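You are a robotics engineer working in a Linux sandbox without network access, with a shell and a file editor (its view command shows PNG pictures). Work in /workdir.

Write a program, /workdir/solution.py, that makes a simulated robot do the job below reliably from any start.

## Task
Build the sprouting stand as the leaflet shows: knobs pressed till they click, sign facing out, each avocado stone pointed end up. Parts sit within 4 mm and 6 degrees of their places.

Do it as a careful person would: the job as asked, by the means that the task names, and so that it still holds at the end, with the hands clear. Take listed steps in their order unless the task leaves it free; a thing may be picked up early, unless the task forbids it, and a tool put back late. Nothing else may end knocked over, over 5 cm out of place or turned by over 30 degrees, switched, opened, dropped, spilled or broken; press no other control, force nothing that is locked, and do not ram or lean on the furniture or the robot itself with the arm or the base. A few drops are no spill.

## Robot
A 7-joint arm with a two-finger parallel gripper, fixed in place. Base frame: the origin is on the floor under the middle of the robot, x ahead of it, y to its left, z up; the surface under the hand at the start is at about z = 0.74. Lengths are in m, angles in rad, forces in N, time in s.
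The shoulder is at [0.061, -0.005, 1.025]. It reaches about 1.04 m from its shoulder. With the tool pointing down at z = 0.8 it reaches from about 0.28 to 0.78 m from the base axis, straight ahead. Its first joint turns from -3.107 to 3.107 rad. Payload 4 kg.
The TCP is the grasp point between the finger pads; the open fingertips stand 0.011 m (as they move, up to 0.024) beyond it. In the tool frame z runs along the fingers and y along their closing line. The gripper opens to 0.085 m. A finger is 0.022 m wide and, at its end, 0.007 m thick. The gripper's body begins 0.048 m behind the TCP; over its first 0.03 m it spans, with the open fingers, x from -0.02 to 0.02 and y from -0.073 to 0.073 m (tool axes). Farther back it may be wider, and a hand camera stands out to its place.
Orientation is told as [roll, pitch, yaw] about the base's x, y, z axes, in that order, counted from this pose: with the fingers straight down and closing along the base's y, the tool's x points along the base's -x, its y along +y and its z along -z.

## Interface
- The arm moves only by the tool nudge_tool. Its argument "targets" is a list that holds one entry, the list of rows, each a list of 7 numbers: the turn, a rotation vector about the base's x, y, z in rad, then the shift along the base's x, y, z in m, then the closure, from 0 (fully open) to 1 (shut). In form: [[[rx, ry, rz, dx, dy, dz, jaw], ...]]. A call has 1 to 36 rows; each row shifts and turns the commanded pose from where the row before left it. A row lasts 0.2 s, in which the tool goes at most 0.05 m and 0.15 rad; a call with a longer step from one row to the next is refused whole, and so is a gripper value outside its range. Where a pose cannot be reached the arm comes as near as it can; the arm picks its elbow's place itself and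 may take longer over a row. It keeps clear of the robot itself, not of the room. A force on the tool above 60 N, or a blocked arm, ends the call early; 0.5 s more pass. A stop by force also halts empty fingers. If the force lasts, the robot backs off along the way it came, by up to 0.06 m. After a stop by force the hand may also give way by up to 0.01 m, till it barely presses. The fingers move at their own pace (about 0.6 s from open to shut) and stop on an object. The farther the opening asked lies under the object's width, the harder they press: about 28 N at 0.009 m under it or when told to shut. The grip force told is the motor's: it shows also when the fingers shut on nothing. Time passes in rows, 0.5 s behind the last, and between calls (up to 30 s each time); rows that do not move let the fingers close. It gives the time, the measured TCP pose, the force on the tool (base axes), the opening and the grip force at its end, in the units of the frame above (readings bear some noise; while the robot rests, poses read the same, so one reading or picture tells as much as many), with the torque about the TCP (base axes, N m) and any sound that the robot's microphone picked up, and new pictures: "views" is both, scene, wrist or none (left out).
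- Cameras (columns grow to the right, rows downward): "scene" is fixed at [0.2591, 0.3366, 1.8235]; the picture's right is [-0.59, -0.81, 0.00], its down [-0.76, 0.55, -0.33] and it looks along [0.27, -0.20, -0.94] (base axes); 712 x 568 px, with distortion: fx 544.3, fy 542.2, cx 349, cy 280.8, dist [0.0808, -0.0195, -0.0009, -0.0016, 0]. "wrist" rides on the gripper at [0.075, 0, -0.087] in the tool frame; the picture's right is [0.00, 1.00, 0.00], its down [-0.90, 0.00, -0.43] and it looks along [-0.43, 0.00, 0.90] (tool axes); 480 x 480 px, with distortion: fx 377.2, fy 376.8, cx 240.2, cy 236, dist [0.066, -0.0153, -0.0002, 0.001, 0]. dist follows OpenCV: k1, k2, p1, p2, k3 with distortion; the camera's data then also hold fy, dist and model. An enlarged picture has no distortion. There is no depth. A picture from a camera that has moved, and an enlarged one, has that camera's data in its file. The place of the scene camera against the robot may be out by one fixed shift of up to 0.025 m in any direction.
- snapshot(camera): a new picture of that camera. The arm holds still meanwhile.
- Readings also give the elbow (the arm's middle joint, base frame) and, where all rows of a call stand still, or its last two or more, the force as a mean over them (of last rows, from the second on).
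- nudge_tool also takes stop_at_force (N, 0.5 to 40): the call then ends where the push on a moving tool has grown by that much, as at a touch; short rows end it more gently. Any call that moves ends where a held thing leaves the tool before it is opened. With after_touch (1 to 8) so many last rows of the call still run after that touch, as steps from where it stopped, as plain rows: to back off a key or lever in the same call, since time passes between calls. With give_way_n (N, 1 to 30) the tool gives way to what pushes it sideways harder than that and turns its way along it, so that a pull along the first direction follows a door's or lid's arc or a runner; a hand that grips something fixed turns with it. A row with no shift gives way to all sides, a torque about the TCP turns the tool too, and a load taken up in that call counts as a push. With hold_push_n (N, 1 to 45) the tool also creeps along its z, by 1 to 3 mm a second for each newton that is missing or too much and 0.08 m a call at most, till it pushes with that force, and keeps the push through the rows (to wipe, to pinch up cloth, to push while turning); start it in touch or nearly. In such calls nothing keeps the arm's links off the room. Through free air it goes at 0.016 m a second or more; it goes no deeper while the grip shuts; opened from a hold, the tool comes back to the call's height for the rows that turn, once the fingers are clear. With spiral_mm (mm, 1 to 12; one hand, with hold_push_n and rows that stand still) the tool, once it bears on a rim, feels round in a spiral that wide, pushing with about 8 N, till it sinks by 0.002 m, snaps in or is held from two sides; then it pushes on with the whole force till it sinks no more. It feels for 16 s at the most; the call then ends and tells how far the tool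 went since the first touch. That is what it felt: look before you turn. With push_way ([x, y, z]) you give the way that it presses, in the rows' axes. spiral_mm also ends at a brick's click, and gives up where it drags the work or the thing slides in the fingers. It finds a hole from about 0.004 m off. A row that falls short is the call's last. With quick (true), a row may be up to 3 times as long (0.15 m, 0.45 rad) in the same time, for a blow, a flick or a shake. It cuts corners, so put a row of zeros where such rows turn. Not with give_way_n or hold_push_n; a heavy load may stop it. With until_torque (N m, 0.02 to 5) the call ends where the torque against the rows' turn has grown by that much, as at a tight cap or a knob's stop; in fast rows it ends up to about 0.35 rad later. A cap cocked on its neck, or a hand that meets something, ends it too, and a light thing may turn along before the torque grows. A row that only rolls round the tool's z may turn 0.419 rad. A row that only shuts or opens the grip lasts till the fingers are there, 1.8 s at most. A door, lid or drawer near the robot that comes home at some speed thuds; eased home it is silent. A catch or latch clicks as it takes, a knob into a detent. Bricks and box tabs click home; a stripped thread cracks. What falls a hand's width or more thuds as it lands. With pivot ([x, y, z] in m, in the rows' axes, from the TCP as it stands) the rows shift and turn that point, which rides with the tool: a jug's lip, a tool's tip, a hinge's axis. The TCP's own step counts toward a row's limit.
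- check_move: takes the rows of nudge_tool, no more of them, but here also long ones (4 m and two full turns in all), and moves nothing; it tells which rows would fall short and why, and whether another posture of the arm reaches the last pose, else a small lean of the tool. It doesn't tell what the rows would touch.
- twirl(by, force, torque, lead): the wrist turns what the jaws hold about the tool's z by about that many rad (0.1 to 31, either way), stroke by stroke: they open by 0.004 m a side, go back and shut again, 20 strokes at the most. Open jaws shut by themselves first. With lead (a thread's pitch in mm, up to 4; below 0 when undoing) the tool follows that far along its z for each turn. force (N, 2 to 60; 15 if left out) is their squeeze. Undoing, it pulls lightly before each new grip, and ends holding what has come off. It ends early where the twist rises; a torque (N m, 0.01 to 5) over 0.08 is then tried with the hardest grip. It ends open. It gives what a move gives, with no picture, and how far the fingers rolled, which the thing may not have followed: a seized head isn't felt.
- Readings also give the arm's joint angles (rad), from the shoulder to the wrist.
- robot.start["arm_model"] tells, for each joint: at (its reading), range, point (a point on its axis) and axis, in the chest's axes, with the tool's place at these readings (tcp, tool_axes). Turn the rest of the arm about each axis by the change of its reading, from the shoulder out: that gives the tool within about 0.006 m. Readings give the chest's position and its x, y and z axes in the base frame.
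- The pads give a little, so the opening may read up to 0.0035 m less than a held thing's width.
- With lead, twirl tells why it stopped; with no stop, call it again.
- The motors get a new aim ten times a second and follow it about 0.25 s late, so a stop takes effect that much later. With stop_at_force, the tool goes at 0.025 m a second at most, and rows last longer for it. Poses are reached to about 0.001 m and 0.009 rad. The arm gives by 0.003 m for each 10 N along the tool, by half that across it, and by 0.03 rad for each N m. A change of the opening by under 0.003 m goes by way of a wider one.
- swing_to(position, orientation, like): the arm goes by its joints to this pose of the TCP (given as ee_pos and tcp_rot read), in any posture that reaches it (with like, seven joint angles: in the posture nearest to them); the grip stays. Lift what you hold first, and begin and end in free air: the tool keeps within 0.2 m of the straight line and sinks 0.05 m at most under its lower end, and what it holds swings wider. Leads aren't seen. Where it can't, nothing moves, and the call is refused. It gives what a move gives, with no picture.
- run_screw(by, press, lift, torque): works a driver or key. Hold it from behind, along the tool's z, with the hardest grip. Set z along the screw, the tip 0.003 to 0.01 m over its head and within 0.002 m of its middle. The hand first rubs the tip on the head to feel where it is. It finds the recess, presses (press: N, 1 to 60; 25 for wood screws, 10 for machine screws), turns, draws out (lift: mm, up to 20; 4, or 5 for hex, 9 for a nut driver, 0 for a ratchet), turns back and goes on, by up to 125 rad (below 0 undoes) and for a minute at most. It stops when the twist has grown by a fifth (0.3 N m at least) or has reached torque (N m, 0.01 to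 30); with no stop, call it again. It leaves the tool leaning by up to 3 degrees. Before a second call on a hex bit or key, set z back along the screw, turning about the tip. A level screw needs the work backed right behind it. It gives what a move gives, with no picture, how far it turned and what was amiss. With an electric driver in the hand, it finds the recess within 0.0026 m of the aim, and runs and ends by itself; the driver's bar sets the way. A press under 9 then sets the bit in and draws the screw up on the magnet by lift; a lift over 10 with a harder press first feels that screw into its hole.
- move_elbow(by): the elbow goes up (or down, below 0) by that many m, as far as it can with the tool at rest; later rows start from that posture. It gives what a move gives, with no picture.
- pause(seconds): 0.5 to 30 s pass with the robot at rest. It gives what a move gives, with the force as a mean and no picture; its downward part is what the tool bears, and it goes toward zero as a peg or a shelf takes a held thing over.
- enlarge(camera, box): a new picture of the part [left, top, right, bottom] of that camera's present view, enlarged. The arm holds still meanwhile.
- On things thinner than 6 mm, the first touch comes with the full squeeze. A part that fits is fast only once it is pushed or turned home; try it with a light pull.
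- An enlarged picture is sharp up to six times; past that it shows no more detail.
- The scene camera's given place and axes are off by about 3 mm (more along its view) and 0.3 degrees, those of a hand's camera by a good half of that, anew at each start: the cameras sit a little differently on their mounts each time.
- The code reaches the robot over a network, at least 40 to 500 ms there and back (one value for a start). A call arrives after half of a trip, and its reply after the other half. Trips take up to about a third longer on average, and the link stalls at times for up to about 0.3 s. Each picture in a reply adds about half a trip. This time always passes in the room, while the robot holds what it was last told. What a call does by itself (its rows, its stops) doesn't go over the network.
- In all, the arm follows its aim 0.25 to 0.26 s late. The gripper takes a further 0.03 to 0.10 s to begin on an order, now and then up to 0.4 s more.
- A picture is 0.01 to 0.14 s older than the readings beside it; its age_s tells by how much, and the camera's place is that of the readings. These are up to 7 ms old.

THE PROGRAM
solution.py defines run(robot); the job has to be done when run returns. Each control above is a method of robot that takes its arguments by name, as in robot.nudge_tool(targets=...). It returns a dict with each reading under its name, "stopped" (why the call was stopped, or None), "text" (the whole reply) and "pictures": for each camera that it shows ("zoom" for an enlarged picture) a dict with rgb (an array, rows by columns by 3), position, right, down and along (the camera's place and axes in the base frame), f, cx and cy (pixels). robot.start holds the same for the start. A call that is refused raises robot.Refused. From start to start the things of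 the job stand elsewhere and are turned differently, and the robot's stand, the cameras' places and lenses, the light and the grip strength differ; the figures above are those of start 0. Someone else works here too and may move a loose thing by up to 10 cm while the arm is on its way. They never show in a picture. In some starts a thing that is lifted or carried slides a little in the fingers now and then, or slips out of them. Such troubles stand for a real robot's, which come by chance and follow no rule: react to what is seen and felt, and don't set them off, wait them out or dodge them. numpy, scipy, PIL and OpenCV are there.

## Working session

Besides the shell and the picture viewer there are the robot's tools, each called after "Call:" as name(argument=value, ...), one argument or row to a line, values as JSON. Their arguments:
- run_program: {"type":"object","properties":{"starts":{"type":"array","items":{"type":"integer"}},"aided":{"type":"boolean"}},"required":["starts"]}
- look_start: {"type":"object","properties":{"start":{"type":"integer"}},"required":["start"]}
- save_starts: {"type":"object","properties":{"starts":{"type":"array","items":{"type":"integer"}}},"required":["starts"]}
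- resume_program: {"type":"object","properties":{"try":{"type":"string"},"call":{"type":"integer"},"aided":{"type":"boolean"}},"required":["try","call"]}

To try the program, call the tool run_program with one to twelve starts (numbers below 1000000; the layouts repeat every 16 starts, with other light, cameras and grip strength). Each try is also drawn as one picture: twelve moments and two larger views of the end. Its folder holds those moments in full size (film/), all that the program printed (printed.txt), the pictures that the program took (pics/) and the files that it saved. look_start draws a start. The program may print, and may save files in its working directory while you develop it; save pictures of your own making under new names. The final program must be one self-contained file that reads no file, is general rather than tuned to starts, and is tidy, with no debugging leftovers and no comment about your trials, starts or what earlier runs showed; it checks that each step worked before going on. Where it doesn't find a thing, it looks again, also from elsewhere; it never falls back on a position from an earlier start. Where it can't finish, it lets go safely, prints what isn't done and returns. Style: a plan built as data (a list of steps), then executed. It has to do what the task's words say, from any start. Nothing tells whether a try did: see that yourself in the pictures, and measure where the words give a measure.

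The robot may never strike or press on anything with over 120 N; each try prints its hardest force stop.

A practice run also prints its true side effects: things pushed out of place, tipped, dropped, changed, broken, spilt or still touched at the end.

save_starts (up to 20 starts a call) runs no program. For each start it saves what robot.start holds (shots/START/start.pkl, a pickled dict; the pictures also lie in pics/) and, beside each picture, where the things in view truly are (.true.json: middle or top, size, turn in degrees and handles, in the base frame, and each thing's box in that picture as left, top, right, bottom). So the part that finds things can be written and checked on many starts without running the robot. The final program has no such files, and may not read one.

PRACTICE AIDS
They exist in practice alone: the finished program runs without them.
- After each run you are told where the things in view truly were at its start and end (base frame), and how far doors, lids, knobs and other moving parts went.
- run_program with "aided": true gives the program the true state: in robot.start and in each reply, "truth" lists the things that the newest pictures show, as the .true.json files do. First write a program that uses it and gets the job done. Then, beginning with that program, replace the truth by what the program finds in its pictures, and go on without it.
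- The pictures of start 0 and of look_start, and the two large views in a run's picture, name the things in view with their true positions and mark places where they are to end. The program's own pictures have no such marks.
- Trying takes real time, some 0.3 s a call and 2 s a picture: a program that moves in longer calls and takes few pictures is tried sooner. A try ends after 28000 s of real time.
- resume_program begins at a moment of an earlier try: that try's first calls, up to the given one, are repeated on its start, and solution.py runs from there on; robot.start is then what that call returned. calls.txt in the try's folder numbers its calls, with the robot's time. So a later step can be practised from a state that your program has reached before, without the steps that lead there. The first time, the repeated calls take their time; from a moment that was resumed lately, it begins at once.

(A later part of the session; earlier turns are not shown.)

```bash
cd /workdir; cat src/d_view.py src/e_fit.py src/f_find.py
```

```text
# ---------------------------------------------------------------- pictures

FAINT = 0.006
TAN = ((0.07, 0.13, -1.2), (0.28, 0.50, 0.6))
COLOURS = {  # boxes of least and greatest log(red / green), log(green / blue) and log brightness, against the table's
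    "table": [((-0.03, -0.03, -0.6), (0.03, 0.035, 0.3))],
    "base": [((0.18, 0.15, -1.2), (0.38, 0.48, 0.35))],
    "board": [TAN, ((0.10, 0.25, -2.2), (0.36, 0.70, -0.4))],
    "rack": [TAN],
    "sign": [((-0.15, -0.15, -5.0), (0.25, 0.45, -0.85))],
    "deck": [((-0.40, 0.15, -1.2), (-0.08, 0.70, 0.6))],
    "knob": [((0.38, -0.10, -2.0), (1.60, 0.26, 0.3))],
    "beaker": [((-0.04, -0.04, -0.5), (0.04, 0.045, 0.25))],
    "collar": [((0.02, 0.03, -0.35), (0.10, 0.18, 0.8)), ((-0.08, -0.16, 0.14), (0.10, 0.18, 0.8))],
    "stone": [((0.31, 0.26, -1.5), (0.60, 0.60, 0.0))],
}


class Camera:
    """The wrist camera: its place on the tool, and the colour of the table as a reference."""

    def __init__(self):
        self.mount = pose([0.075, 0, -0.0874], about_y(-np.arcsin(0.4313)) @ about_z(np.pi / 2))
        self.grey = None

    def balance(self, views):
        """Takes the commonest hue of these pictures for that of the table."""
        hues = np.vstack([view.logs[view.free][::7, :2] for view in views])
        self.grey = np.median(hues, axis=0)
        for spread in (0.1, 0.05, 0.03, 0.02):
            self.grey = np.median(hues[np.abs(hues - self.grey).max(axis=1) < spread], axis=0)


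class View:
    """One wrist picture, free of distortion, with the tool's pose and the pixels that the hand leaves free."""

    def __init__(self, camera, picture, tool, opening):
        self.camera, self.tool = camera, tool.copy()
        self.focal = np.array([picture["f"], picture.get("fy", picture["f"])])
        self.centre = np.array([picture["cx"], picture["cy"]])
        rows, columns = picture["rgb"].shape[:2]
        lens = np.array([[self.focal[0], 0, self.centre[0]], [0, self.focal[1], self.centre[1]], [0, 0, 1]])
        x, y = cv2.initUndistortRectifyMap(lens, np.array(picture.get("dist", np.zeros(5))), None, lens,
                                           (columns, rows), cv2.CV_32FC1)
        self.rgb = cv2.remap(picture["rgb"].astype(np.float32), x, y, cv2.INTER_CUBIC, borderMode=cv2.BORDER_REPLICATE)
        covered = ((x < 1) | (y < 1) | (x > columns - 2) | (y > rows - 2)).astype(np.uint8)
        covered[[0, -1]] = covered[:, [0, -1]] = 1
        for block in finger_blocks(opening):
            local = apply(inverse(camera.mount), block.corners())
            pixels = local[:, :2] / np.maximum(local[:, 2:], 0.01) * self.focal + self.centre
            cv2.fillConvexPoly(covered, cv2.convexHull(np.round(pixels).astype(np.int32)), 1)
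        self.free = ndimage.distance_transform_edt(covered == 0) > 0.01 * self.focal[0]
        self.masks = {}

    @property
    def eye(self):
        return self.tool @ self.camera.mount

    def project(self, points):
        eye = self.eye
        local = (eye[:3, :3].T @ (np.reshape(points, (-1, 3)) - eye[:3, 3]).T)
        pixels = local[:2] / np.maximum(local[2], 1e-3) * self.focal[:, None] + self.centre[:, None]
        return pixels.T.reshape(*np.shape(points)[:-1], 2)

    def cells(self, pixels):
        """Row and column of these pixels; those outside the picture fall on its rim, which is never free."""
        rows, columns = self.free.shape
        return (np.clip(pixels[..., 1] + 0.5, 0, rows - 1).astype(np.intp),
                np.clip(pixels[..., 0] + 0.5, 0, columns - 1).astype(np.intp))

    def shows(self, points):
        return self.free[self.cells(self.project(points))]

    def pixel_size(self, point):
        return length(point - self.eye[:3, 3]) / self.focal[0]

    def contrast(self, pixels, normals, offsets):
        """The relative change of colour per pixel across edges, at these offsets along their normals."""
        steps = np.r_[offsets[0] - 0.5 * np.arange(4, 0, -1), offsets, offsets[-1] + 0.5 * np.arange(1, 5)]
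        profile = 0
        for along in (-1.5, 0, 1.5):
            spots = (pixels + along * normals[:, ::-1] * [1, -1])[:, None] + steps[:, None] * normals[:, None]
            profile = profile + cv2.remap(self.rgb, spots.astype(np.float32), None, cv2.INTER_CUBIC,
                                          borderMode=cv2.BORDER_REPLICATE) / 3
        slope = 2 * ndimage.gaussian_filter1d(profile, 1.3, axis=1, order=1)[:, 4:-4]
        return np.linalg.norm(slope, axis=2) / (np.linalg.norm(profile, axis=2).mean(axis=1, keepdims=True) + 60)

    @cached_property
    def logs(self):
        red, green, blue = np.log(cv2.GaussianBlur(self.rgb, (0, 0), 1).clip(0) + 6).transpose(2, 0, 1)
        return np.stack([red - green, green - blue, green], axis=-1)

    @cached_property
    def colours(self):
        colours = self.logs - np.r_[self.camera.grey, 0].astype(np.float32)
        table = self.free & (np.abs(colours[..., :2]).max(axis=2) < 0.03)
        colours[..., 2] -= np.median(colours[..., 2][table if table.mean() > 0.03 else self.free])
        return colours

    def coloured(self, kind):
        """The pixels that have this kind's colour."""
        if kind not in self.masks:
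            self.masks[kind] = np.any([cv2.inRange(self.colours, *box) for box in COLOURS[kind]], axis=0) & self.free
        return self.masks[kind]

    @cached_property
    def edge_maps(self):
        """For eight directions of the normal, how clearly an edge lies within two pixels, above the clutter."""
        smooth = cv2.GaussianBlur(self.rgb, (0, 0), 0.8)
        across, down = (cv2.Sobel(smooth, -1, *order) / 8 for order in ((1, 0), (0, 1)))
        level = np.linalg.norm(cv2.GaussianBlur(self.rgb, (0, 0), 2), axis=2) + 60
        maps = []
        for angle in np.arange(8) * np.pi / 8:
            c, s = np.cos(angle), np.sin(angle)
            line = cv2.line(np.zeros((7, 7), np.float32), (round(3 - 3 * s), round(3 + 3 * c)),
                            (round(3 + 3 * s), round(3 - 3 * c)), 1)
            normal, tangent = (np.linalg.norm(cv2.filter2D(np.float32(a) * across + np.float32(b) * down, -1,
                                                           line / line.sum()), axis=2) for a, b in ((c, s), (-s, c)))
            contrast = np.maximum(normal - 1.5 * tangent, 0) / level
            near = cv2.dilate(contrast ** 2 / (contrast ** 2 + FAINT ** 2), np.ones((3, 3)))
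            near = cv2.GaussianBlur(near, (0, 0), 1)
            maps.append((near - 0.8 * cv2.blur(near, (25, 25))) * self.free)
        return np.stack(maps).astype(np.float16)


# ---------------------------------------------------------------- fitting shapes to pictures

@dataclass(eq=False)
class Part:
    kind: str
    place: np.ndarray
    step: "Step" = None

    @property
    def shape(self):
        return SHAPES[self.kind]

    @property
    def middle(self):
        return apply(self.place, self.shape.middle)

    @property
    def hull(self):
        return apply(self.place, self.shape.hull)

    @property
    def top(self):
        return self.hull[:, 2].max()

    @property
    def axis(self):
        return self.place[:3, 2]

    def distance(self, points):
        return self.shape.distance(apply(inverse(self.place), points))

    def moved(self, change):
        """This part shifted by change[:3] and turned about its middle by change[3:]."""
        rotation = turn(change[3:]) @ self.place[:3, :3]
        return Part(self.kind, pose(self.middle + change[:3] - rotation @ self.shape.middle, rotation))


def freedom(shifts, turns, axes=np.eye(3)):
    """The motions that a fit may make, one standard deviation each: mm along and degrees about these axes."""
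    return block_diag(axes * np.multiply(shifts, MM), axes * np.multiply(turns, DEG))


ON_TABLE = freedom((6, 6, 0.1), (0.05, 0.05, 5))
UPRIGHT = freedom((6, 6, 3), (0.1, 0.1, 5))
LOOSE = freedom((6, 6, 6), (8, 8, 8))


def in_sight(points, eye, others):
    """Which of the points none of the parts hides from the eye."""
    seen = np.ones(len(points), bool)
    for other in others:
        if seen.any():
            into = inverse(other.place)
            seen[seen] = ~other.shape.hides(apply(into, points[seen]), apply(into, eye[:3, 3]))
    return seen


def unhidden(points, view, others):
    """Which of the points the view shows, past the hand and past the other parts."""
    seen = view.shows(points)
    seen[seen] = in_sight(points[seen], view.eye, others)
    return seen


def outline(part, view, others=(), spacing=4):
    """The part's edges that the view shows: points in the room, and the edges' normals in the picture."""
    spacing = min(spacing * view.pixel_size(part.middle), max(part.shape.radius / 5, 2 * MM))
    points, tangents = part.shape.edges(apply(inverse(part.place), view.eye[:3, 3]), spacing)
    points, tangents = apply(part.place, points), tangents @ part.place[:3, :3].T
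    way = (view.project(points + spacing * tangents) - view.project(points))
    seen = np.linalg.norm(way, axis=1) > 0.3 * spacing / view.pixel_size(part.middle)
    seen[seen] = unhidden(points[seen], view, others)
    return points[seen], unit(way[seen])[:, ::-1] * [1, -1]


def edges_across(view, points, normals, reach):
    """All edges within reach along each point's normal: offsets in pixels, contrasts, and strengths (0 to 1)."""
    offsets = np.arange(-np.ceil(2 * reach), np.ceil(2 * reach) + 1) / 2
    contrast = view.contrast(view.project(points), normals, offsets)
    before, here, after = contrast[:, :-2], contrast[:, 1:-1], contrast[:, 2:]
    between = np.clip(0.25 * (before - after) / np.minimum(before - 2 * here + after, -1e-9), -0.25, 0.25)
    return offsets[1:-1] + between, here, (here > before) * (here >= after) * here ** 2 / (here ** 2 + FAINT ** 2)


def nearest_edges(view, points, normals, reach):
    """For each point, the offset and the strength of the likeliest edge."""
    offsets, contrasts, strengths = edges_across(view, points, normals, reach)
    best = np.arange(len(points)), (strengths * contrasts ** 0.25 * np.exp(-(offsets / reach) ** 2)).argmax(axis=1)
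    return offsets[best], strengths[best]


def edge_terms(group, view, others, reach):
    """Misses in pixels, their weights, and how they change with the group's pose and with the camera's."""
    points, normals = map(np.concatenate, zip(*(outline(part, view, [p for p in (*group, *others) if p is not part])
                                                for part in group)))
    if len(points) < 3:
        return np.zeros(0), np.zeros(0), np.zeros((0, 12))
    misses, weights = nearest_edges(view, points, normals, reach)
    eye = view.eye
    local = (points - eye[:3, 3]) @ eye[:3, :3]
    slope = normals * view.focal / local[:, 2:]
    slope = np.c_[slope, -np.sum(slope * local[:, :2], axis=1) / local[:, 2]]
    pull = slope @ eye[:3, :3].T
    return misses, weights, np.c_[pull, np.cross(points - group[0].middle, pull), -slope, -np.cross(local, slope)]


def settle(misses, weights, slopes, so_far, scale):
    """The robust least-squares step, for unknowns that each have a prior of one standard deviation."""
    step = np.zeros(len(so_far))
    for spread in scale * np.array([4, 2, 1.4, 1, 1]):
        weighted = slopes.T * weights / (1 + ((misses - slopes @ step) / spread) ** 2) ** 2
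        step = np.linalg.solve(weighted @ slopes + np.eye(len(step)), weighted @ misses - so_far)
    return step


def carried(riders, before, after):
    """The parts that ride on one that goes from before to after."""
    return [Part(rider.kind, after.place @ inverse(before.place) @ rider.place) for rider in riders]


def fit(part, views, motions, others=(), reaches=(5, 3, 2, 1.5), riders=()):
    """The part moved so that its edges, and those of the parts that ride on it, lie on those of the pictures."""
    so_far, fitted = np.zeros(motions.shape[1]), part
    for reach in reaches if views else ():
        group = [fitted, *carried(riders, part, fitted)]
        misses, weights, slopes = map(np.concatenate, zip(*(edge_terms(group, v, others, reach) for v in views)))
        so_far += settle(misses, weights, slopes[:, :6] @ motions, so_far, 0.25 + 0.3 * reach)
        fitted = part.moved(motions @ so_far)
    return fitted


def support(part, views, others=(), unseen=0.0):
    """The share of the part's edges that the pictures show, less chance hits; unseen if they hardly show its place."""
    total, count = 0.0, 0
    for view in views:
        points, normals = outline(part, view, others)
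        if len(points):
            offsets, _, strengths = edges_across(view, points, normals, 7)
            hits = [(strengths * np.exp(-((offsets - shift) / 1.2) ** 2)).max(axis=1).sum() for shift in (0, -4.5, 4.5)]
            total, count = total + hits[0] - 0.4 * (hits[1] + hits[2]), count + len(points)
    return total / (count + 4) if count >= 15 else unseen


def calibrate(camera, base, views):
    """Fits the camera's place on the tool and the base together, allowing for noisy readings; returns the base."""
    views = [view for view in views if len(outline(base, view)[0]) > 100]
    shared = block_diag(freedom((6, 6, 3), (0.1, 0.1, 3)), freedom((2, 2, 2), (0.25, 0.25, 0.25)))
    noise = freedom((0.15, 0.15, 0.15), (0.04, 0.04, 0.04))
    so_far, fitted, mount = np.zeros(12 + 6 * len(views)), base, camera.mount
    for reach in (10, 8, 6, 4, 3, 2, 2, 2):
        misses, weights, slopes = zip(*(edge_terms([fitted], view, (), reach) for view in views))
        own = block_diag(*(slope[:, 6:] @ noise for slope in slopes))
        so_far += settle(np.concatenate(misses) - own @ so_far[12:], np.concatenate(weights),
                         np.c_[np.vstack(slopes) @ shared, own], so_far, 0.25 + 0.3 * reach)
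        change = shared @ so_far[:12]
        fitted, camera.mount = base.moved(change[:6]), mount @ pose(change[6:9], turn(change[9:]))
    return fitted


# ---------------------------------------------------------------- finding parts

WORK_AREA = np.array([[0.15, -0.42], [1.02, 0.82]])
LYING = {"board": [about_y(np.pi / 2)], "sign": [turn([np.pi / 2, 0, 0])], "knob": [about_y(87 * DEG)],
         "beaker": [about_y(np.pi / 2)], "collar": [about_y(62 * DEG), about_y(np.pi / 2)],
         "stone": [about_y(np.pi / 2)]}


def yawed(shape, rotations):
    """These rotations at all headings, in steps that suit the shape's size."""
    count = int(np.clip(shape.radius / (1.1 * MM), 12, 90))
    return [about_z(yaw) @ rotation for rotation in rotations
            for yaw in np.arange(1 if shape.round and abs(rotation[2, 2]) > 0.999 else count) * 2 * np.pi / count]


def attitudes(kind, tier):
    """Rotations and heights over the table to try: as laid out (tier 0), fallen flat (1), fallen anyhow (2)."""
    shape = SHAPES[kind]
    if tier == 0:
        levels = {"board": [5], "sign": [5], "deck": [2, 13], "stone": [0, 4]}.get(kind, [0])
        rotations = yawed(shape, [np.eye(3)])
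        return rotations[:len(rotations) if kind in ("base", "rack") else (len(rotations) + 1) // 2], np.array(levels) * MM
    flat = [np.eye(3)] + LYING.get(kind, []) + [about_y(np.pi)] * shape.round
    if tier == 1:
        return yawed(shape, flat), np.array([0, 14, 30]) * MM
    if shape.round:
        return yawed(shape, [about_y(angle * DEG) for angle in range(0, 181, 18)]), np.array([0, 14, 30, 90]) * MM
    tilts = [turn(np.eye(3)[axis] * angle * DEG) for axis in (0, 1) for angle in (-72, -54, -36, -18, 18, 36, 54, 72)]
    tilts = tilts[1:7] + [about_y(angle * DEG) for angle in (-18, -9, 9, 18)] if kind == "deck" else tilts
    return yawed(shape, [tilt @ flat[-1] for tilt in tilts]), np.array([0, 14, 30]) * MM


def colour_share(kind, points, views):
    """For sets of points (last axis but one), the share of their sightings that have this kind's colour."""
    hits = sightings = 0
    for view in views:
        cells = view.cells(view.project(points))
        hits, sightings = hits + view.coloured(kind)[cells].sum(axis=-1), sightings + view.free[cells].sum(axis=-1)
    return hits / np.maximum(sightings, 0.6 * points.shape[-2])


def edge_share(part, shifts, views):
    """How well the edges of the part, shifted by each of these, meet edges in the pictures."""
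    total, weight = np.zeros(len(shifts)), np.zeros(len(shifts))
    for view in views:
        spacing = max(part.shape.radius / 6, 3 * MM)
        points, tangents = part.shape.edges(apply(inverse(part.place), view.eye[:3, 3]), spacing)
        points, tangents = apply(part.place, points), tangents @ part.place[:3, :3].T
        way = view.project(points + MM * tangents) - view.project(points)
        sizes = np.minimum(np.linalg.norm(way, axis=1) * view.pixel_size(part.middle) / MM, 1)
        bins = np.round(np.arctan2(way[:, 0], -way[:, 1]) * 8 / np.pi).astype(int) % 8
        rows, columns = view.cells(view.project(points + shifts[:, None]))
        total += view.edge_maps[bins, rows, columns] @ sizes / sizes.sum()
        weight += view.free[rows, columns] @ sizes / sizes.sum()
    return total / (weight + 0.5)


def table_area(views, table):
    """The work area, cut down to the table between its front edge and the wall."""
    grid = np.mgrid[0.1:WORK_AREA[1, 0] + 0.05:0.005, -0.3:0.6:0.01, table:table + 1].reshape(3, -1, 90).transpose(1, 2, 0)
    on_table = grid[colour_share("table", grid, views) > 0.2, 0, 0]
    return np.array([[on_table.min() + 0.01, WORK_AREA[0, 1]], [on_table.max() - 0.025, WORK_AREA[1, 1]]])


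def guesses(kind, views, table, tier, area):
    """The best coarse matches, as (score, part), the best first."""
    shape, found = SHAPES[kind], []
    rotations, levels = attitudes(kind, tier)
    step = 4 * MM if shape.radius < 0.08 else 7 * MM
    for corner in product(*(np.arange(low, high, 0.14) for low, high in area.T)):
        centre = np.array([*np.add(corner, 0.07), table])
        spots = np.mgrid[-0.07:0.0699:step, -0.07:0.0699:step, 0:1].reshape(3, -1).T
        seeing = [view for view in views if view.shows(centre + spots[::37]).mean() > 0.15]
        seeing = sorted(seeing, key=lambda view: -view.shows(centre + spots[::37]).mean())[:4]
        spots = spots[((centre + spots)[:, :2] < area[1]).all(axis=1)]
        if seeing and len(spots):
            around = np.mgrid[-1:2, -1:2, 0:1].reshape(3, -1).T * min(shape.size[:2].max() / 2.5, 0.026)
            spots = spots[np.any([colour_share(kind, centre + spots[:, None] + around + UP * height, seeing) > 0.06
                                  for height in (levels[:, None] + [0.005, shape.middle[2]]).ravel()], axis=0)]
        for rotation, level in product(rotations, levels) if seeing and len(spots) else ():
            place = pose(centre - rotation @ shape.middle, rotation)
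            part = Part(kind, raised(place, table + level - apply(place, shape.hull)[:, 2].min()))
            shifts = spots
            for count, least in ((5, 0.25), (20, 0.45)):
                scores = colour_share(kind, apply(part.place, shape.inside[:count]) + shifts[:, None], seeing)
                shifts, scores = shifts[scores > least], scores[scores > least] * (0.1 if shape.clear else 0.5)
            if len(shifts):
                scores = scores + edge_share(part, shifts, seeing)
                for _ in range(3):
                    best = scores.argmax()
                    found.append((scores[best], Part(kind, shifted(part.place, shifts[best]))))
                    scores[np.linalg.norm(shifts - shifts[best], axis=1) < 0.02] = -1
    return sorted(found, key=lambda guess: -guess[0])


def overlap(part, other, share=0.08):
    """Whether more than this share of the part would be inside the other."""
    if length(part.middle - other.middle) > part.shape.radius + other.shape.radius:
        return False
    if part.kind == other.kind and length(part.middle - other.middle) < 0.8 * part.shape.size.min():
        return True
    if other.shape.clear and abs((part.middle - other.middle) @ other.axis) > 0.4 * other.shape.size[2]:
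        return False
    return (other.distance(apply(part.place, part.shape.inside)) < -2.5 * MM).mean() > share


def belief(part, views, others):
    """How well the pictures bear out the part, by edges and colour."""
    points = apply(part.place, part.shape.inside)
    hits = np.concatenate([view.coloured(part.kind)[view.cells(view.project(points))][unhidden(points, view, others)]
                           for view in views] + [[0.5]])
    return support(part, views, others) * min(1.0, hits.mean() / 0.5)


def search(kind, views, table, others, tier=0, area=WORK_AREA):
    """Fitted candidates that leave the known parts their room, as (belief, part), the best first."""
    tried, results = [], []
    for score, guess in guesses(kind, views, table, tier, area):
        near = [other for other in tried if length(other.middle - guess.middle) < 0.015]
        if (len(near) >= (2, 8, 12)[tier] or any(overlap(guess, other, 0.35) for other in others)
                or any(length(turn_of(other.place[:3, :3].T @ guess.place[:3, :3])) < 0.3 for other in near)):
            continue
        if len(tried) >= (12, 30, 40)[tier] or score < 0.12:
            break
        tried.append(guess)
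        seeing = [view for view in views if view.shows(apply(guess.place, guess.shape.inside)).mean() > 0.3]
        motions = LOOSE if tier or kind == "deck" else UPRIGHT if kind in ("stone", "base") else ON_TABLE
        part = fit(guess, seeing, motions, others, (7, 5, 3, 2, 1.5))
        results.append((belief(part, seeing, others), part))
    kept = []
    for share, part in sorted(results, key=lambda result: -result[0]):
        if not any(overlap(part, other) for other in [*others, *(other for _, other in kept)]):
            kept.append((share, part))
    return kept
```

```bash
cd /workdir; cat src/g_world.py src/h_grasp.py src/i_pilot.py
```

```text
# ---------------------------------------------------------------- the room

CELL = 5 * MM
FIXTURE_HEIGHT = 14 * MM


def surface(blocks, spacing):
    """Points on the faces of these boxes."""
    points = []
    for block in blocks:
        axes = [np.linspace(-1, 1, 2 + int(2 * half / spacing)) for half in block.half]
        grid = np.stack(np.meshgrid(*axes), axis=-1).reshape(-1, 3)
        points.append(block.middle + block.half * grid[np.abs(grid).max(axis=1) == 1])
    return np.vstack(points)


@lru_cache(None)
def hand_points(opening):
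    fingers = finger_blocks(opening)
    return np.vstack([surface(fingers[:4], 6 * MM), surface(fingers[4:], 13 * MM), surface(HAND_BLOCKS, 20 * MM)])


def disc(radius):
    size = 2 * int(round(radius / CELL)) + 1
    return cv2.getStructuringElement(cv2.MORPH_ELLIPSE, (size, size))


def filled(canvas, corners, value):
    """The canvas with the convex hull of these (column, row) corners painted on it."""
    return cv2.fillConvexPoly(canvas, cv2.convexHull(np.int32(np.round(np.clip(corners, -1e4, 1e4)))), float(value))


class World:
    """The parts that are known, and a height map of all else that stands on the table."""

    def __init__(self):
        self.table, self.area, self.parts = 0.74, WORK_AREA, []
        self.grid = np.stack(np.meshgrid(*(np.arange(*ends, CELL) for ends in WORK_AREA.T), indexing="ij"), axis=-1)
        self.clutter = np.zeros(self.grid.shape[:2], np.float32)
        self.bare = self.gaps = None

    def of(self, kind):
        return [part for part in self.parts if part.kind == kind]

    def but(self, *parts):
        return [part for part in self.parts if part not in parts]

    @property
    def base(self):
        return self.of("base")[0]

    @property
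    def seated(self):
        return [part for part in self.parts if part.step]

    def cells(self, points):
        indices = np.clip((points[..., :2] - WORK_AREA[0]) / CELL + 0.5, 0, np.array(self.clutter.shape) - 1)
        return indices[..., 0].astype(int), indices[..., 1].astype(int)

    def at_height(self, height):
        return np.dstack([self.grid, np.full(self.clutter.shape, self.table + height)])

    def heights(self, parts):
        heights = np.zeros_like(self.clutter)
        for part in sorted(parts, key=lambda part: part.top):
            filled(heights, (part.hull[:, 1::-1] - WORK_AREA[0, ::-1]) / CELL, part.top - self.table)
        return heights

    def see_through(self, view, kinds):
        """The pixels that show the bare table, or a known part of these kinds."""
        mask = view.coloured("table").copy()
        for part in self.parts:
            if part.kind in kinds and view.shows(part.middle):
                mask |= view.coloured(part.kind) & (filled(np.zeros(mask.shape), view.project(part.hull), 1) > 0)
        return cv2.erode(mask.astype(np.uint8), np.ones((5, 5))) > 0

    def map_clutter(self, views):
        """Carves away all room that the pictures look through; the rest is parts or clutter."""
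        low, high = ([self.see_through(view, kinds) for view in views] for kinds in ((), ("base", "deck", "rack")))
        standing = self.grid[..., 0] > self.area[0, 0] + 0.015
        heights = np.zeros_like(self.clutter)
        for height in np.arange(CELL, 0.3, CELL):
            points, masks = self.at_height(height - CELL / 2)[standing], low if height < 0.03 else high
            standing[standing] = ~np.any([m[v.cells(v.project(points))] for m, v in zip(masks, views)], axis=0)
            heights[standing] = height
        self.bare = (heights == 0) & (self.grid[..., 0] > self.area[0, 0] + 0.015)
        tan = cv2.dilate(np.uint8(colour_share("rack", self.at_height(0.012)[:, :, None], views) > 0.45), disc(0.01))
        tan = ndimage.binary_closing(tan, disc(0.02)) & (cv2.dilate(heights, disc(0.02)) < 0.2)
        heights[tan] = np.minimum(heights[tan], FIXTURE_HEIGHT)
        explained = cv2.dilate(self.heights(self.parts), disc(0.01)) > 0
        heights[explained] = 0
        labels, count = ndimage.label(heights > 0)
        apart = ndimage.distance_transform_edt(~explained) * CELL
        slivers = np.r_[False, ndimage.maximum(apart, labels, np.arange(1, count + 1)) < 0.012][labels]
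        self.clutter = heights * ~slivers
        room = np.arange(CELL / 2, 0.36, CELL) > self.clutter[..., None]
        self.gaps = (ndimage.distance_transform_edt(room) - ndimage.distance_transform_edt(~room) + ~room - 0.5) * CELL

    def skyline(self, margin, *ignored):
        """The height that keeps this margin over all that stands on the table."""
        return self.table + margin + cv2.dilate(np.maximum(self.clutter, self.heights(self.but(*ignored))), disc(margin))

    def headroom(self, tool, points, skyline):
        """How far these points, which ride with the tool, stay over the skyline."""
        points = apply(tool, points)
        return (points[:, 2] - skyline[self.cells(points)]).min()

    def floor(self, part, *ignored):
        """The lowest height that fingertips may reach round the part."""
        angles = np.arange(16) * np.pi / 8
        ring = (min(part.shape.size[:2].max(), 0.06) / 2 + 0.005) * np.c_[np.cos(angles), np.sin(angles), 0 * angles]
        levels = np.arange(self.table, part.top, MM / 2)
        points = (part.middle + ring)[:, None] * [1, 1, 0] + levels[:, None] * UP
        taken = np.any([other.distance(points) < 0 for other in self.but(part, *ignored)], axis=0)
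        return max(self.table + 0.8 * MM, np.median((taken * levels).max(axis=1)) + 2 * MM)

    def crowding(self, points, way_out, ignored):
        """The cost of having these points of the hand there and of getting them there; infinite if they hit."""
        voxels = (points - [*WORK_AREA[0], self.table + CELL / 2]) / CELL
        gap = ndimage.map_coordinates(self.gaps, voxels.T, order=1, mode="nearest").min()
        cost = 1.5 * max(0.0, 1 - gap / 0.018) ** 2
        for part in self.but(ignored):
            near = points[(np.linalg.norm(points[:, :2] - part.middle[:2], axis=1) < part.shape.radius + 0.012)
                          & (points[:, 2] < part.top + 0.012)]
            if len(near):
                aside = part.distance(near + np.array([0, 0.008, 0.02, 0.04])[:, None, None] * way_out).min()
                cost += np.inf if aside < 0 else max(0.0, 1 - aside / 0.008) ** 2
        return cost

    def free_spots(self, near, ignored):
        """A few places on the table with room to set a part down."""
        room = ndimage.distance_transform_edt(self.bare & (self.heights(self.but(ignored)) == 0)) * CELL
        merit = (np.minimum(room, 0.09) - 0.06 * np.linalg.norm(self.grid - near[:2], axis=-1)
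                 - 0.5 * np.maximum(np.abs(np.linalg.norm(self.grid, axis=-1) - 0.56) - 0.07, 0)
                 - (room < min(ignored.shape.radius + 0.01, 0.07)))
        spots = []
        for _ in range(3):
            spots.append(np.r_[self.grid[np.unravel_index(merit.argmax(), merit.shape)], self.table])
            merit[np.linalg.norm(self.grid - spots[-1][:2], axis=-1) < 0.1] -= 0.5
        return spots


# ---------------------------------------------------------------- choosing grasps

@dataclass(frozen=True)
class Grip:
    """Pads this far apart, on the part's middle line between two heights (all in mm), closing along its turned y."""
    width: float
    heights: tuple
    turn: float = 0.0
    cost: float = 0.0

    @property
    def centre(self):
        return UP * np.mean(self.heights) * MM

    def opening(self, spare):
        return min((self.width + spare) * MM, FULL_OPENING)


GRIPS = {
    "board": [Grip(55.8, (50, 68)), Grip(9.8, (50, 68), 90, cost=0.5)],
    "sign": [Grip(80, (40, 56), turn) for turn in (90, 270)] + [Grip(4, (40, 56), turn, cost=0.7) for turn in (0, 180)],
    "deck": [Grip(58, (2, 6))],
    "knob": [Grip(22, (8, 15))],
    "beaker": [Grip(44, (72, 88))],
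    "collar": [Grip(54, (10, 20))],
    "stone": [Grip(38, (17, 22))],
}
SPARE_BEFORE, SPARE_AFTER, SQUEEZE = 16, 8, -12
LEANS = np.array([0, *(side * angle for angle in (5, 10, 15, 20, *range(26, 100, 6)) for side in (-1, 1))]) * DEG
HAND_CORNERS = np.vstack([block.corners() for block in HAND_BLOCKS])
WORST_COST = 12.0


@dataclass
class Move:
    """A part, to be held with the tool at hold (in the part's frame) and taken from start to goal."""
    cost: float = WORST_COST
    part: Part = None
    grip: Grip = None
    hold: np.ndarray = None
    start: np.ndarray = None
    goal: np.ndarray = None


def alike(kind, place):
    """All places that look the same as this one."""
    count = 24 if SHAPES[kind].round else 1 if kind == "sign" else 2
    return [place @ pose(rotation=about_z(2 * np.pi * n / count)) for n in range(count)]


def way_out(tool):
    """Up, as nearly as the pads allow."""
    return unit(UP - tool[2, 1] * tool[:3, 1])


@lru_cache(None)
def best_hold(kind, grip, lean, *floors):
    """The hold that covers the grip best with the fingertips over the floors, and its cost.

    A floor is its normal in the tool's axes and how far the grip's centre is above it.
    """
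    axes = tool_axes(grip.turn * DEG, lean)
    tips = np.mgrid[-16:17:2, 0:1, -10:24:0.5].reshape(3, -1).T * MM
    corners = tips[:, None] + np.array(list(product((-11, 11), (-grip.width / 2 - 7, grip.width / 2 + 7), [0]))) * MM
    line = np.outer(np.linspace(*grip.heights, 7) * MM - grip.centre[2], axes[2])
    depth = np.minimum(tips[:, 2:] - line[:, 2], PAD_HALF_WIDTH - np.abs(tips[:, :1] - line[:, 0]))
    cover = np.sqrt(np.clip(depth / (6 * MM), 0, 1)).mean(axis=1)
    costs = 2 * (1 - cover) + 10 * np.abs(tips[:, 0]) + 3 * np.abs(tips[:, 2])
    costs[(depth.max(axis=1) < 0.5 * MM) | np.any([(corners @ f[:3]).min(axis=1) + f[3] < 0 for f in floors], axis=0)] = np.inf
    hold = pose(grip.centre + axes @ (tips[costs.argmin()] - UP * fingertip(grip.opening(-1))), axes)
    palm = apply(hold, surface(HAND_BLOCKS, 10 * MM))
    return (costs.min() + grip.cost if SHAPES[kind].distance(palm).min() > 4 * MM else np.inf), hold


class Planner:
    """Finds how to take a part to its seat: in one move, or by way of a rest on the table."""

    def __init__(self, arm, world):
        self.arm, self.world = arm, world

    def awkwardness(self, tool):
        lean, roll = np.arccos(np.clip(-tool[2, 2], -1, 1)), np.arcsin(min(abs(tool[2, 1]), 1))
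        if lean > 70 * DEG or roll > 40 * DEG:
            return np.inf
        over_table = apply(tool, HAND_CORNERS)[:, 2].min() - self.world.table
        return (np.inf if over_table < 0.005 else 1.2 * lean ** 2 + 0.4 * lean + 6 * roll ** 2
                + max(0.0, 1 - over_table / 0.025) ** 2 + self.arm.strain(tool) + self.arm.strain(raised(tool, 0.08)))

    def crowding(self, tool, opening, part):
        return self.world.crowding(apply(tool, hand_points(opening)), way_out(tool), part)

    def stations(self, kind, place, floor, grip, lean):
        """The places like this one at which the arm can take the grip, as (cost, place, floor for best_hold)."""
        axes = tool_axes(grip.turn * DEG, lean)
        rough, found = pose(grip.centre - axes[:, 2] * 0.008, axes), []
        for turned in alike(kind, place):
            tool = turned @ rough
            cost = self.awkwardness(tool)
            if cost < WORST_COST:
                height = apply(turned, grip.centre)[2] - floor
                found.append((cost, turned, (*np.round(tool[2, :3], 3).tolist(), round(height, 4))))
        return found

    def carry(self, part, start, goal, bound=WORST_COST):
        """The cheapest single move of the part from start to goal."""
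        kind, options, crowdings, best = part.kind, [], {}, Move(bound)
        floors = [self.world.floor(Part(kind, place), part) for place in (start, goal)]
        for grip, lean in product(GRIPS[kind], LEANS):
            picks = self.stations(kind, start, floors[0], grip, lean)
            for pick, put in product(picks, self.stations(kind, goal, floors[1], grip, lean) if picks else ()):
                if pick[0] + put[0] < bound:
                    cost, hold = best_hold(kind, grip, lean, pick[2], put[2])
                    options.append(Move(cost + pick[0] + put[0], part, grip, hold, pick[1], put[1]))
        for move in sorted(options, key=lambda option: option.cost):
            if move.cost >= best.cost:
                break
            for place, spare in ((move.start, SPARE_BEFORE), (move.goal, SPARE_AFTER)):
                key = id(place), move.hold.tobytes()
                if key not in crowdings and move.cost < best.cost:
                    crowdings[key] = self.crowding(place @ move.hold, move.grip.opening(spare), part)
                move.cost += crowdings.get(key, 0)
            best = min(best, move, key=lambda option: option.cost)
        return best

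    def rests(self, part):
        """Places in which the part would stay put on the table."""
        shape = part.shape
        flat = {"sign": [turn([side * np.pi / 2, 0, 0]) for side in (-1, 1)], "deck": [np.eye(3)]}.get(
            part.kind, [np.eye(3), LYING.get(part.kind, [None])[-1]])
        for spot, rotation in product(self.world.free_spots(part.middle, part), flat):
            count = 1 if shape.round and rotation[2, 2] == 1 else 4 if rotation[2, 2] == 1 else 6
            for yaw in np.arange(count) * (np.pi if rotation[2, 2] == 1 else 2 * np.pi) / count:
                place = pose(spot - about_z(yaw) @ rotation @ shape.middle, about_z(yaw) @ rotation)
                yield raised(place, self.world.table - apply(place, shape.hull)[:, 2].min())

    def to_seat(self, parts, seat):
        """The first move toward having one of the parts in the seat, and whether it ends there."""
        best = Move()
        for part in parts:
            best = min(best, self.carry(part, part.place, seat, best.cost), key=lambda move: move.cost)
        direct, total = best, best.cost
        for part in parts if direct.cost > 3 else ():
            for rest in sorted(self.rests(part), key=lambda place: -round(place[2, 2], 1)):
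                first = self.carry(part, part.place, rest, total - 1)
                if first.part:
                    righted = angle_between(part.axis, UP) - angle_between(rest[:3, 2], UP) > 45 * DEG
                    second = self.carry(part, rest, seat, total - 1 - first.cost)
                    cost = first.cost + 1 + (second.cost if second.part else 5 if righted else np.inf)
                    if cost < total:
                        best, total = first, cost
        if best.part is None:
            raise Trouble("found no way to take hold of it")
        return best, best is direct


# ---------------------------------------------------------------- getting about

class Pilot:
    """Takes the hand and its load, a part whose place is in the tool's frame, over all that is on the table."""

    def __init__(self, arm, world):
        self.arm, self.world = arm, world
        self.load = None

    def body(self):
        points = [hand_points(round(self.arm.opening, 3))[::3], HAND_CORNERS]
        if self.load:
            points += [self.load.hull, apply(self.load.place, self.load.shape.skin)]
        return np.vstack(points)

    def skyline(self):
        return self.world.skyline(0.02 if self.load else 0.035)

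    def travel(self, goal, descend=True):
        """Goes to the goal or, without descend, only as far down to it as is safe. A load is carried low."""
        arm, body, skyline = self.arm, self.body(), self.skyline()
        path = [arm.aim, *arm.sweep(arm.aim, goal)]
        levels = np.array([tool[2, 3] for tool in path])
        needs = levels - [self.world.headroom(tool, body, skyline) for tool in path]
        least = np.r_[levels[0], np.full(len(path) - 2, levels.min()), levels[-1]] if self.load else levels
        least = np.maximum(least, ndimage.maximum_filter1d(needs, 3))
        least = np.minimum(np.maximum.accumulate(least), np.maximum.accumulate(least[::-1])[::-1])
        order = np.arange(len(path))
        heights = (least - 0.035 * np.abs(order[:, None] - order)).max(axis=1)
        path = [arm.within_reach(raised(tool, rise)) for tool, rise in zip(path, heights - levels)]
        end = goal if descend else raised(goal, max(needs[-1] - levels[-1], 0))
        step = 0.035 if self.load else 0.048
        if heights[0] > levels[0] + 0.005:
            arm.go(path[0], step=step)
        if path[-1][2, 3] > end[2, 3] + 0.005:
            arm.go(*path[1:], step=step)
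            arm.go(end, step=0.025, rest=2)
        else:
            arm.go(*path[1:-1], end, step=step, rest=2)
```

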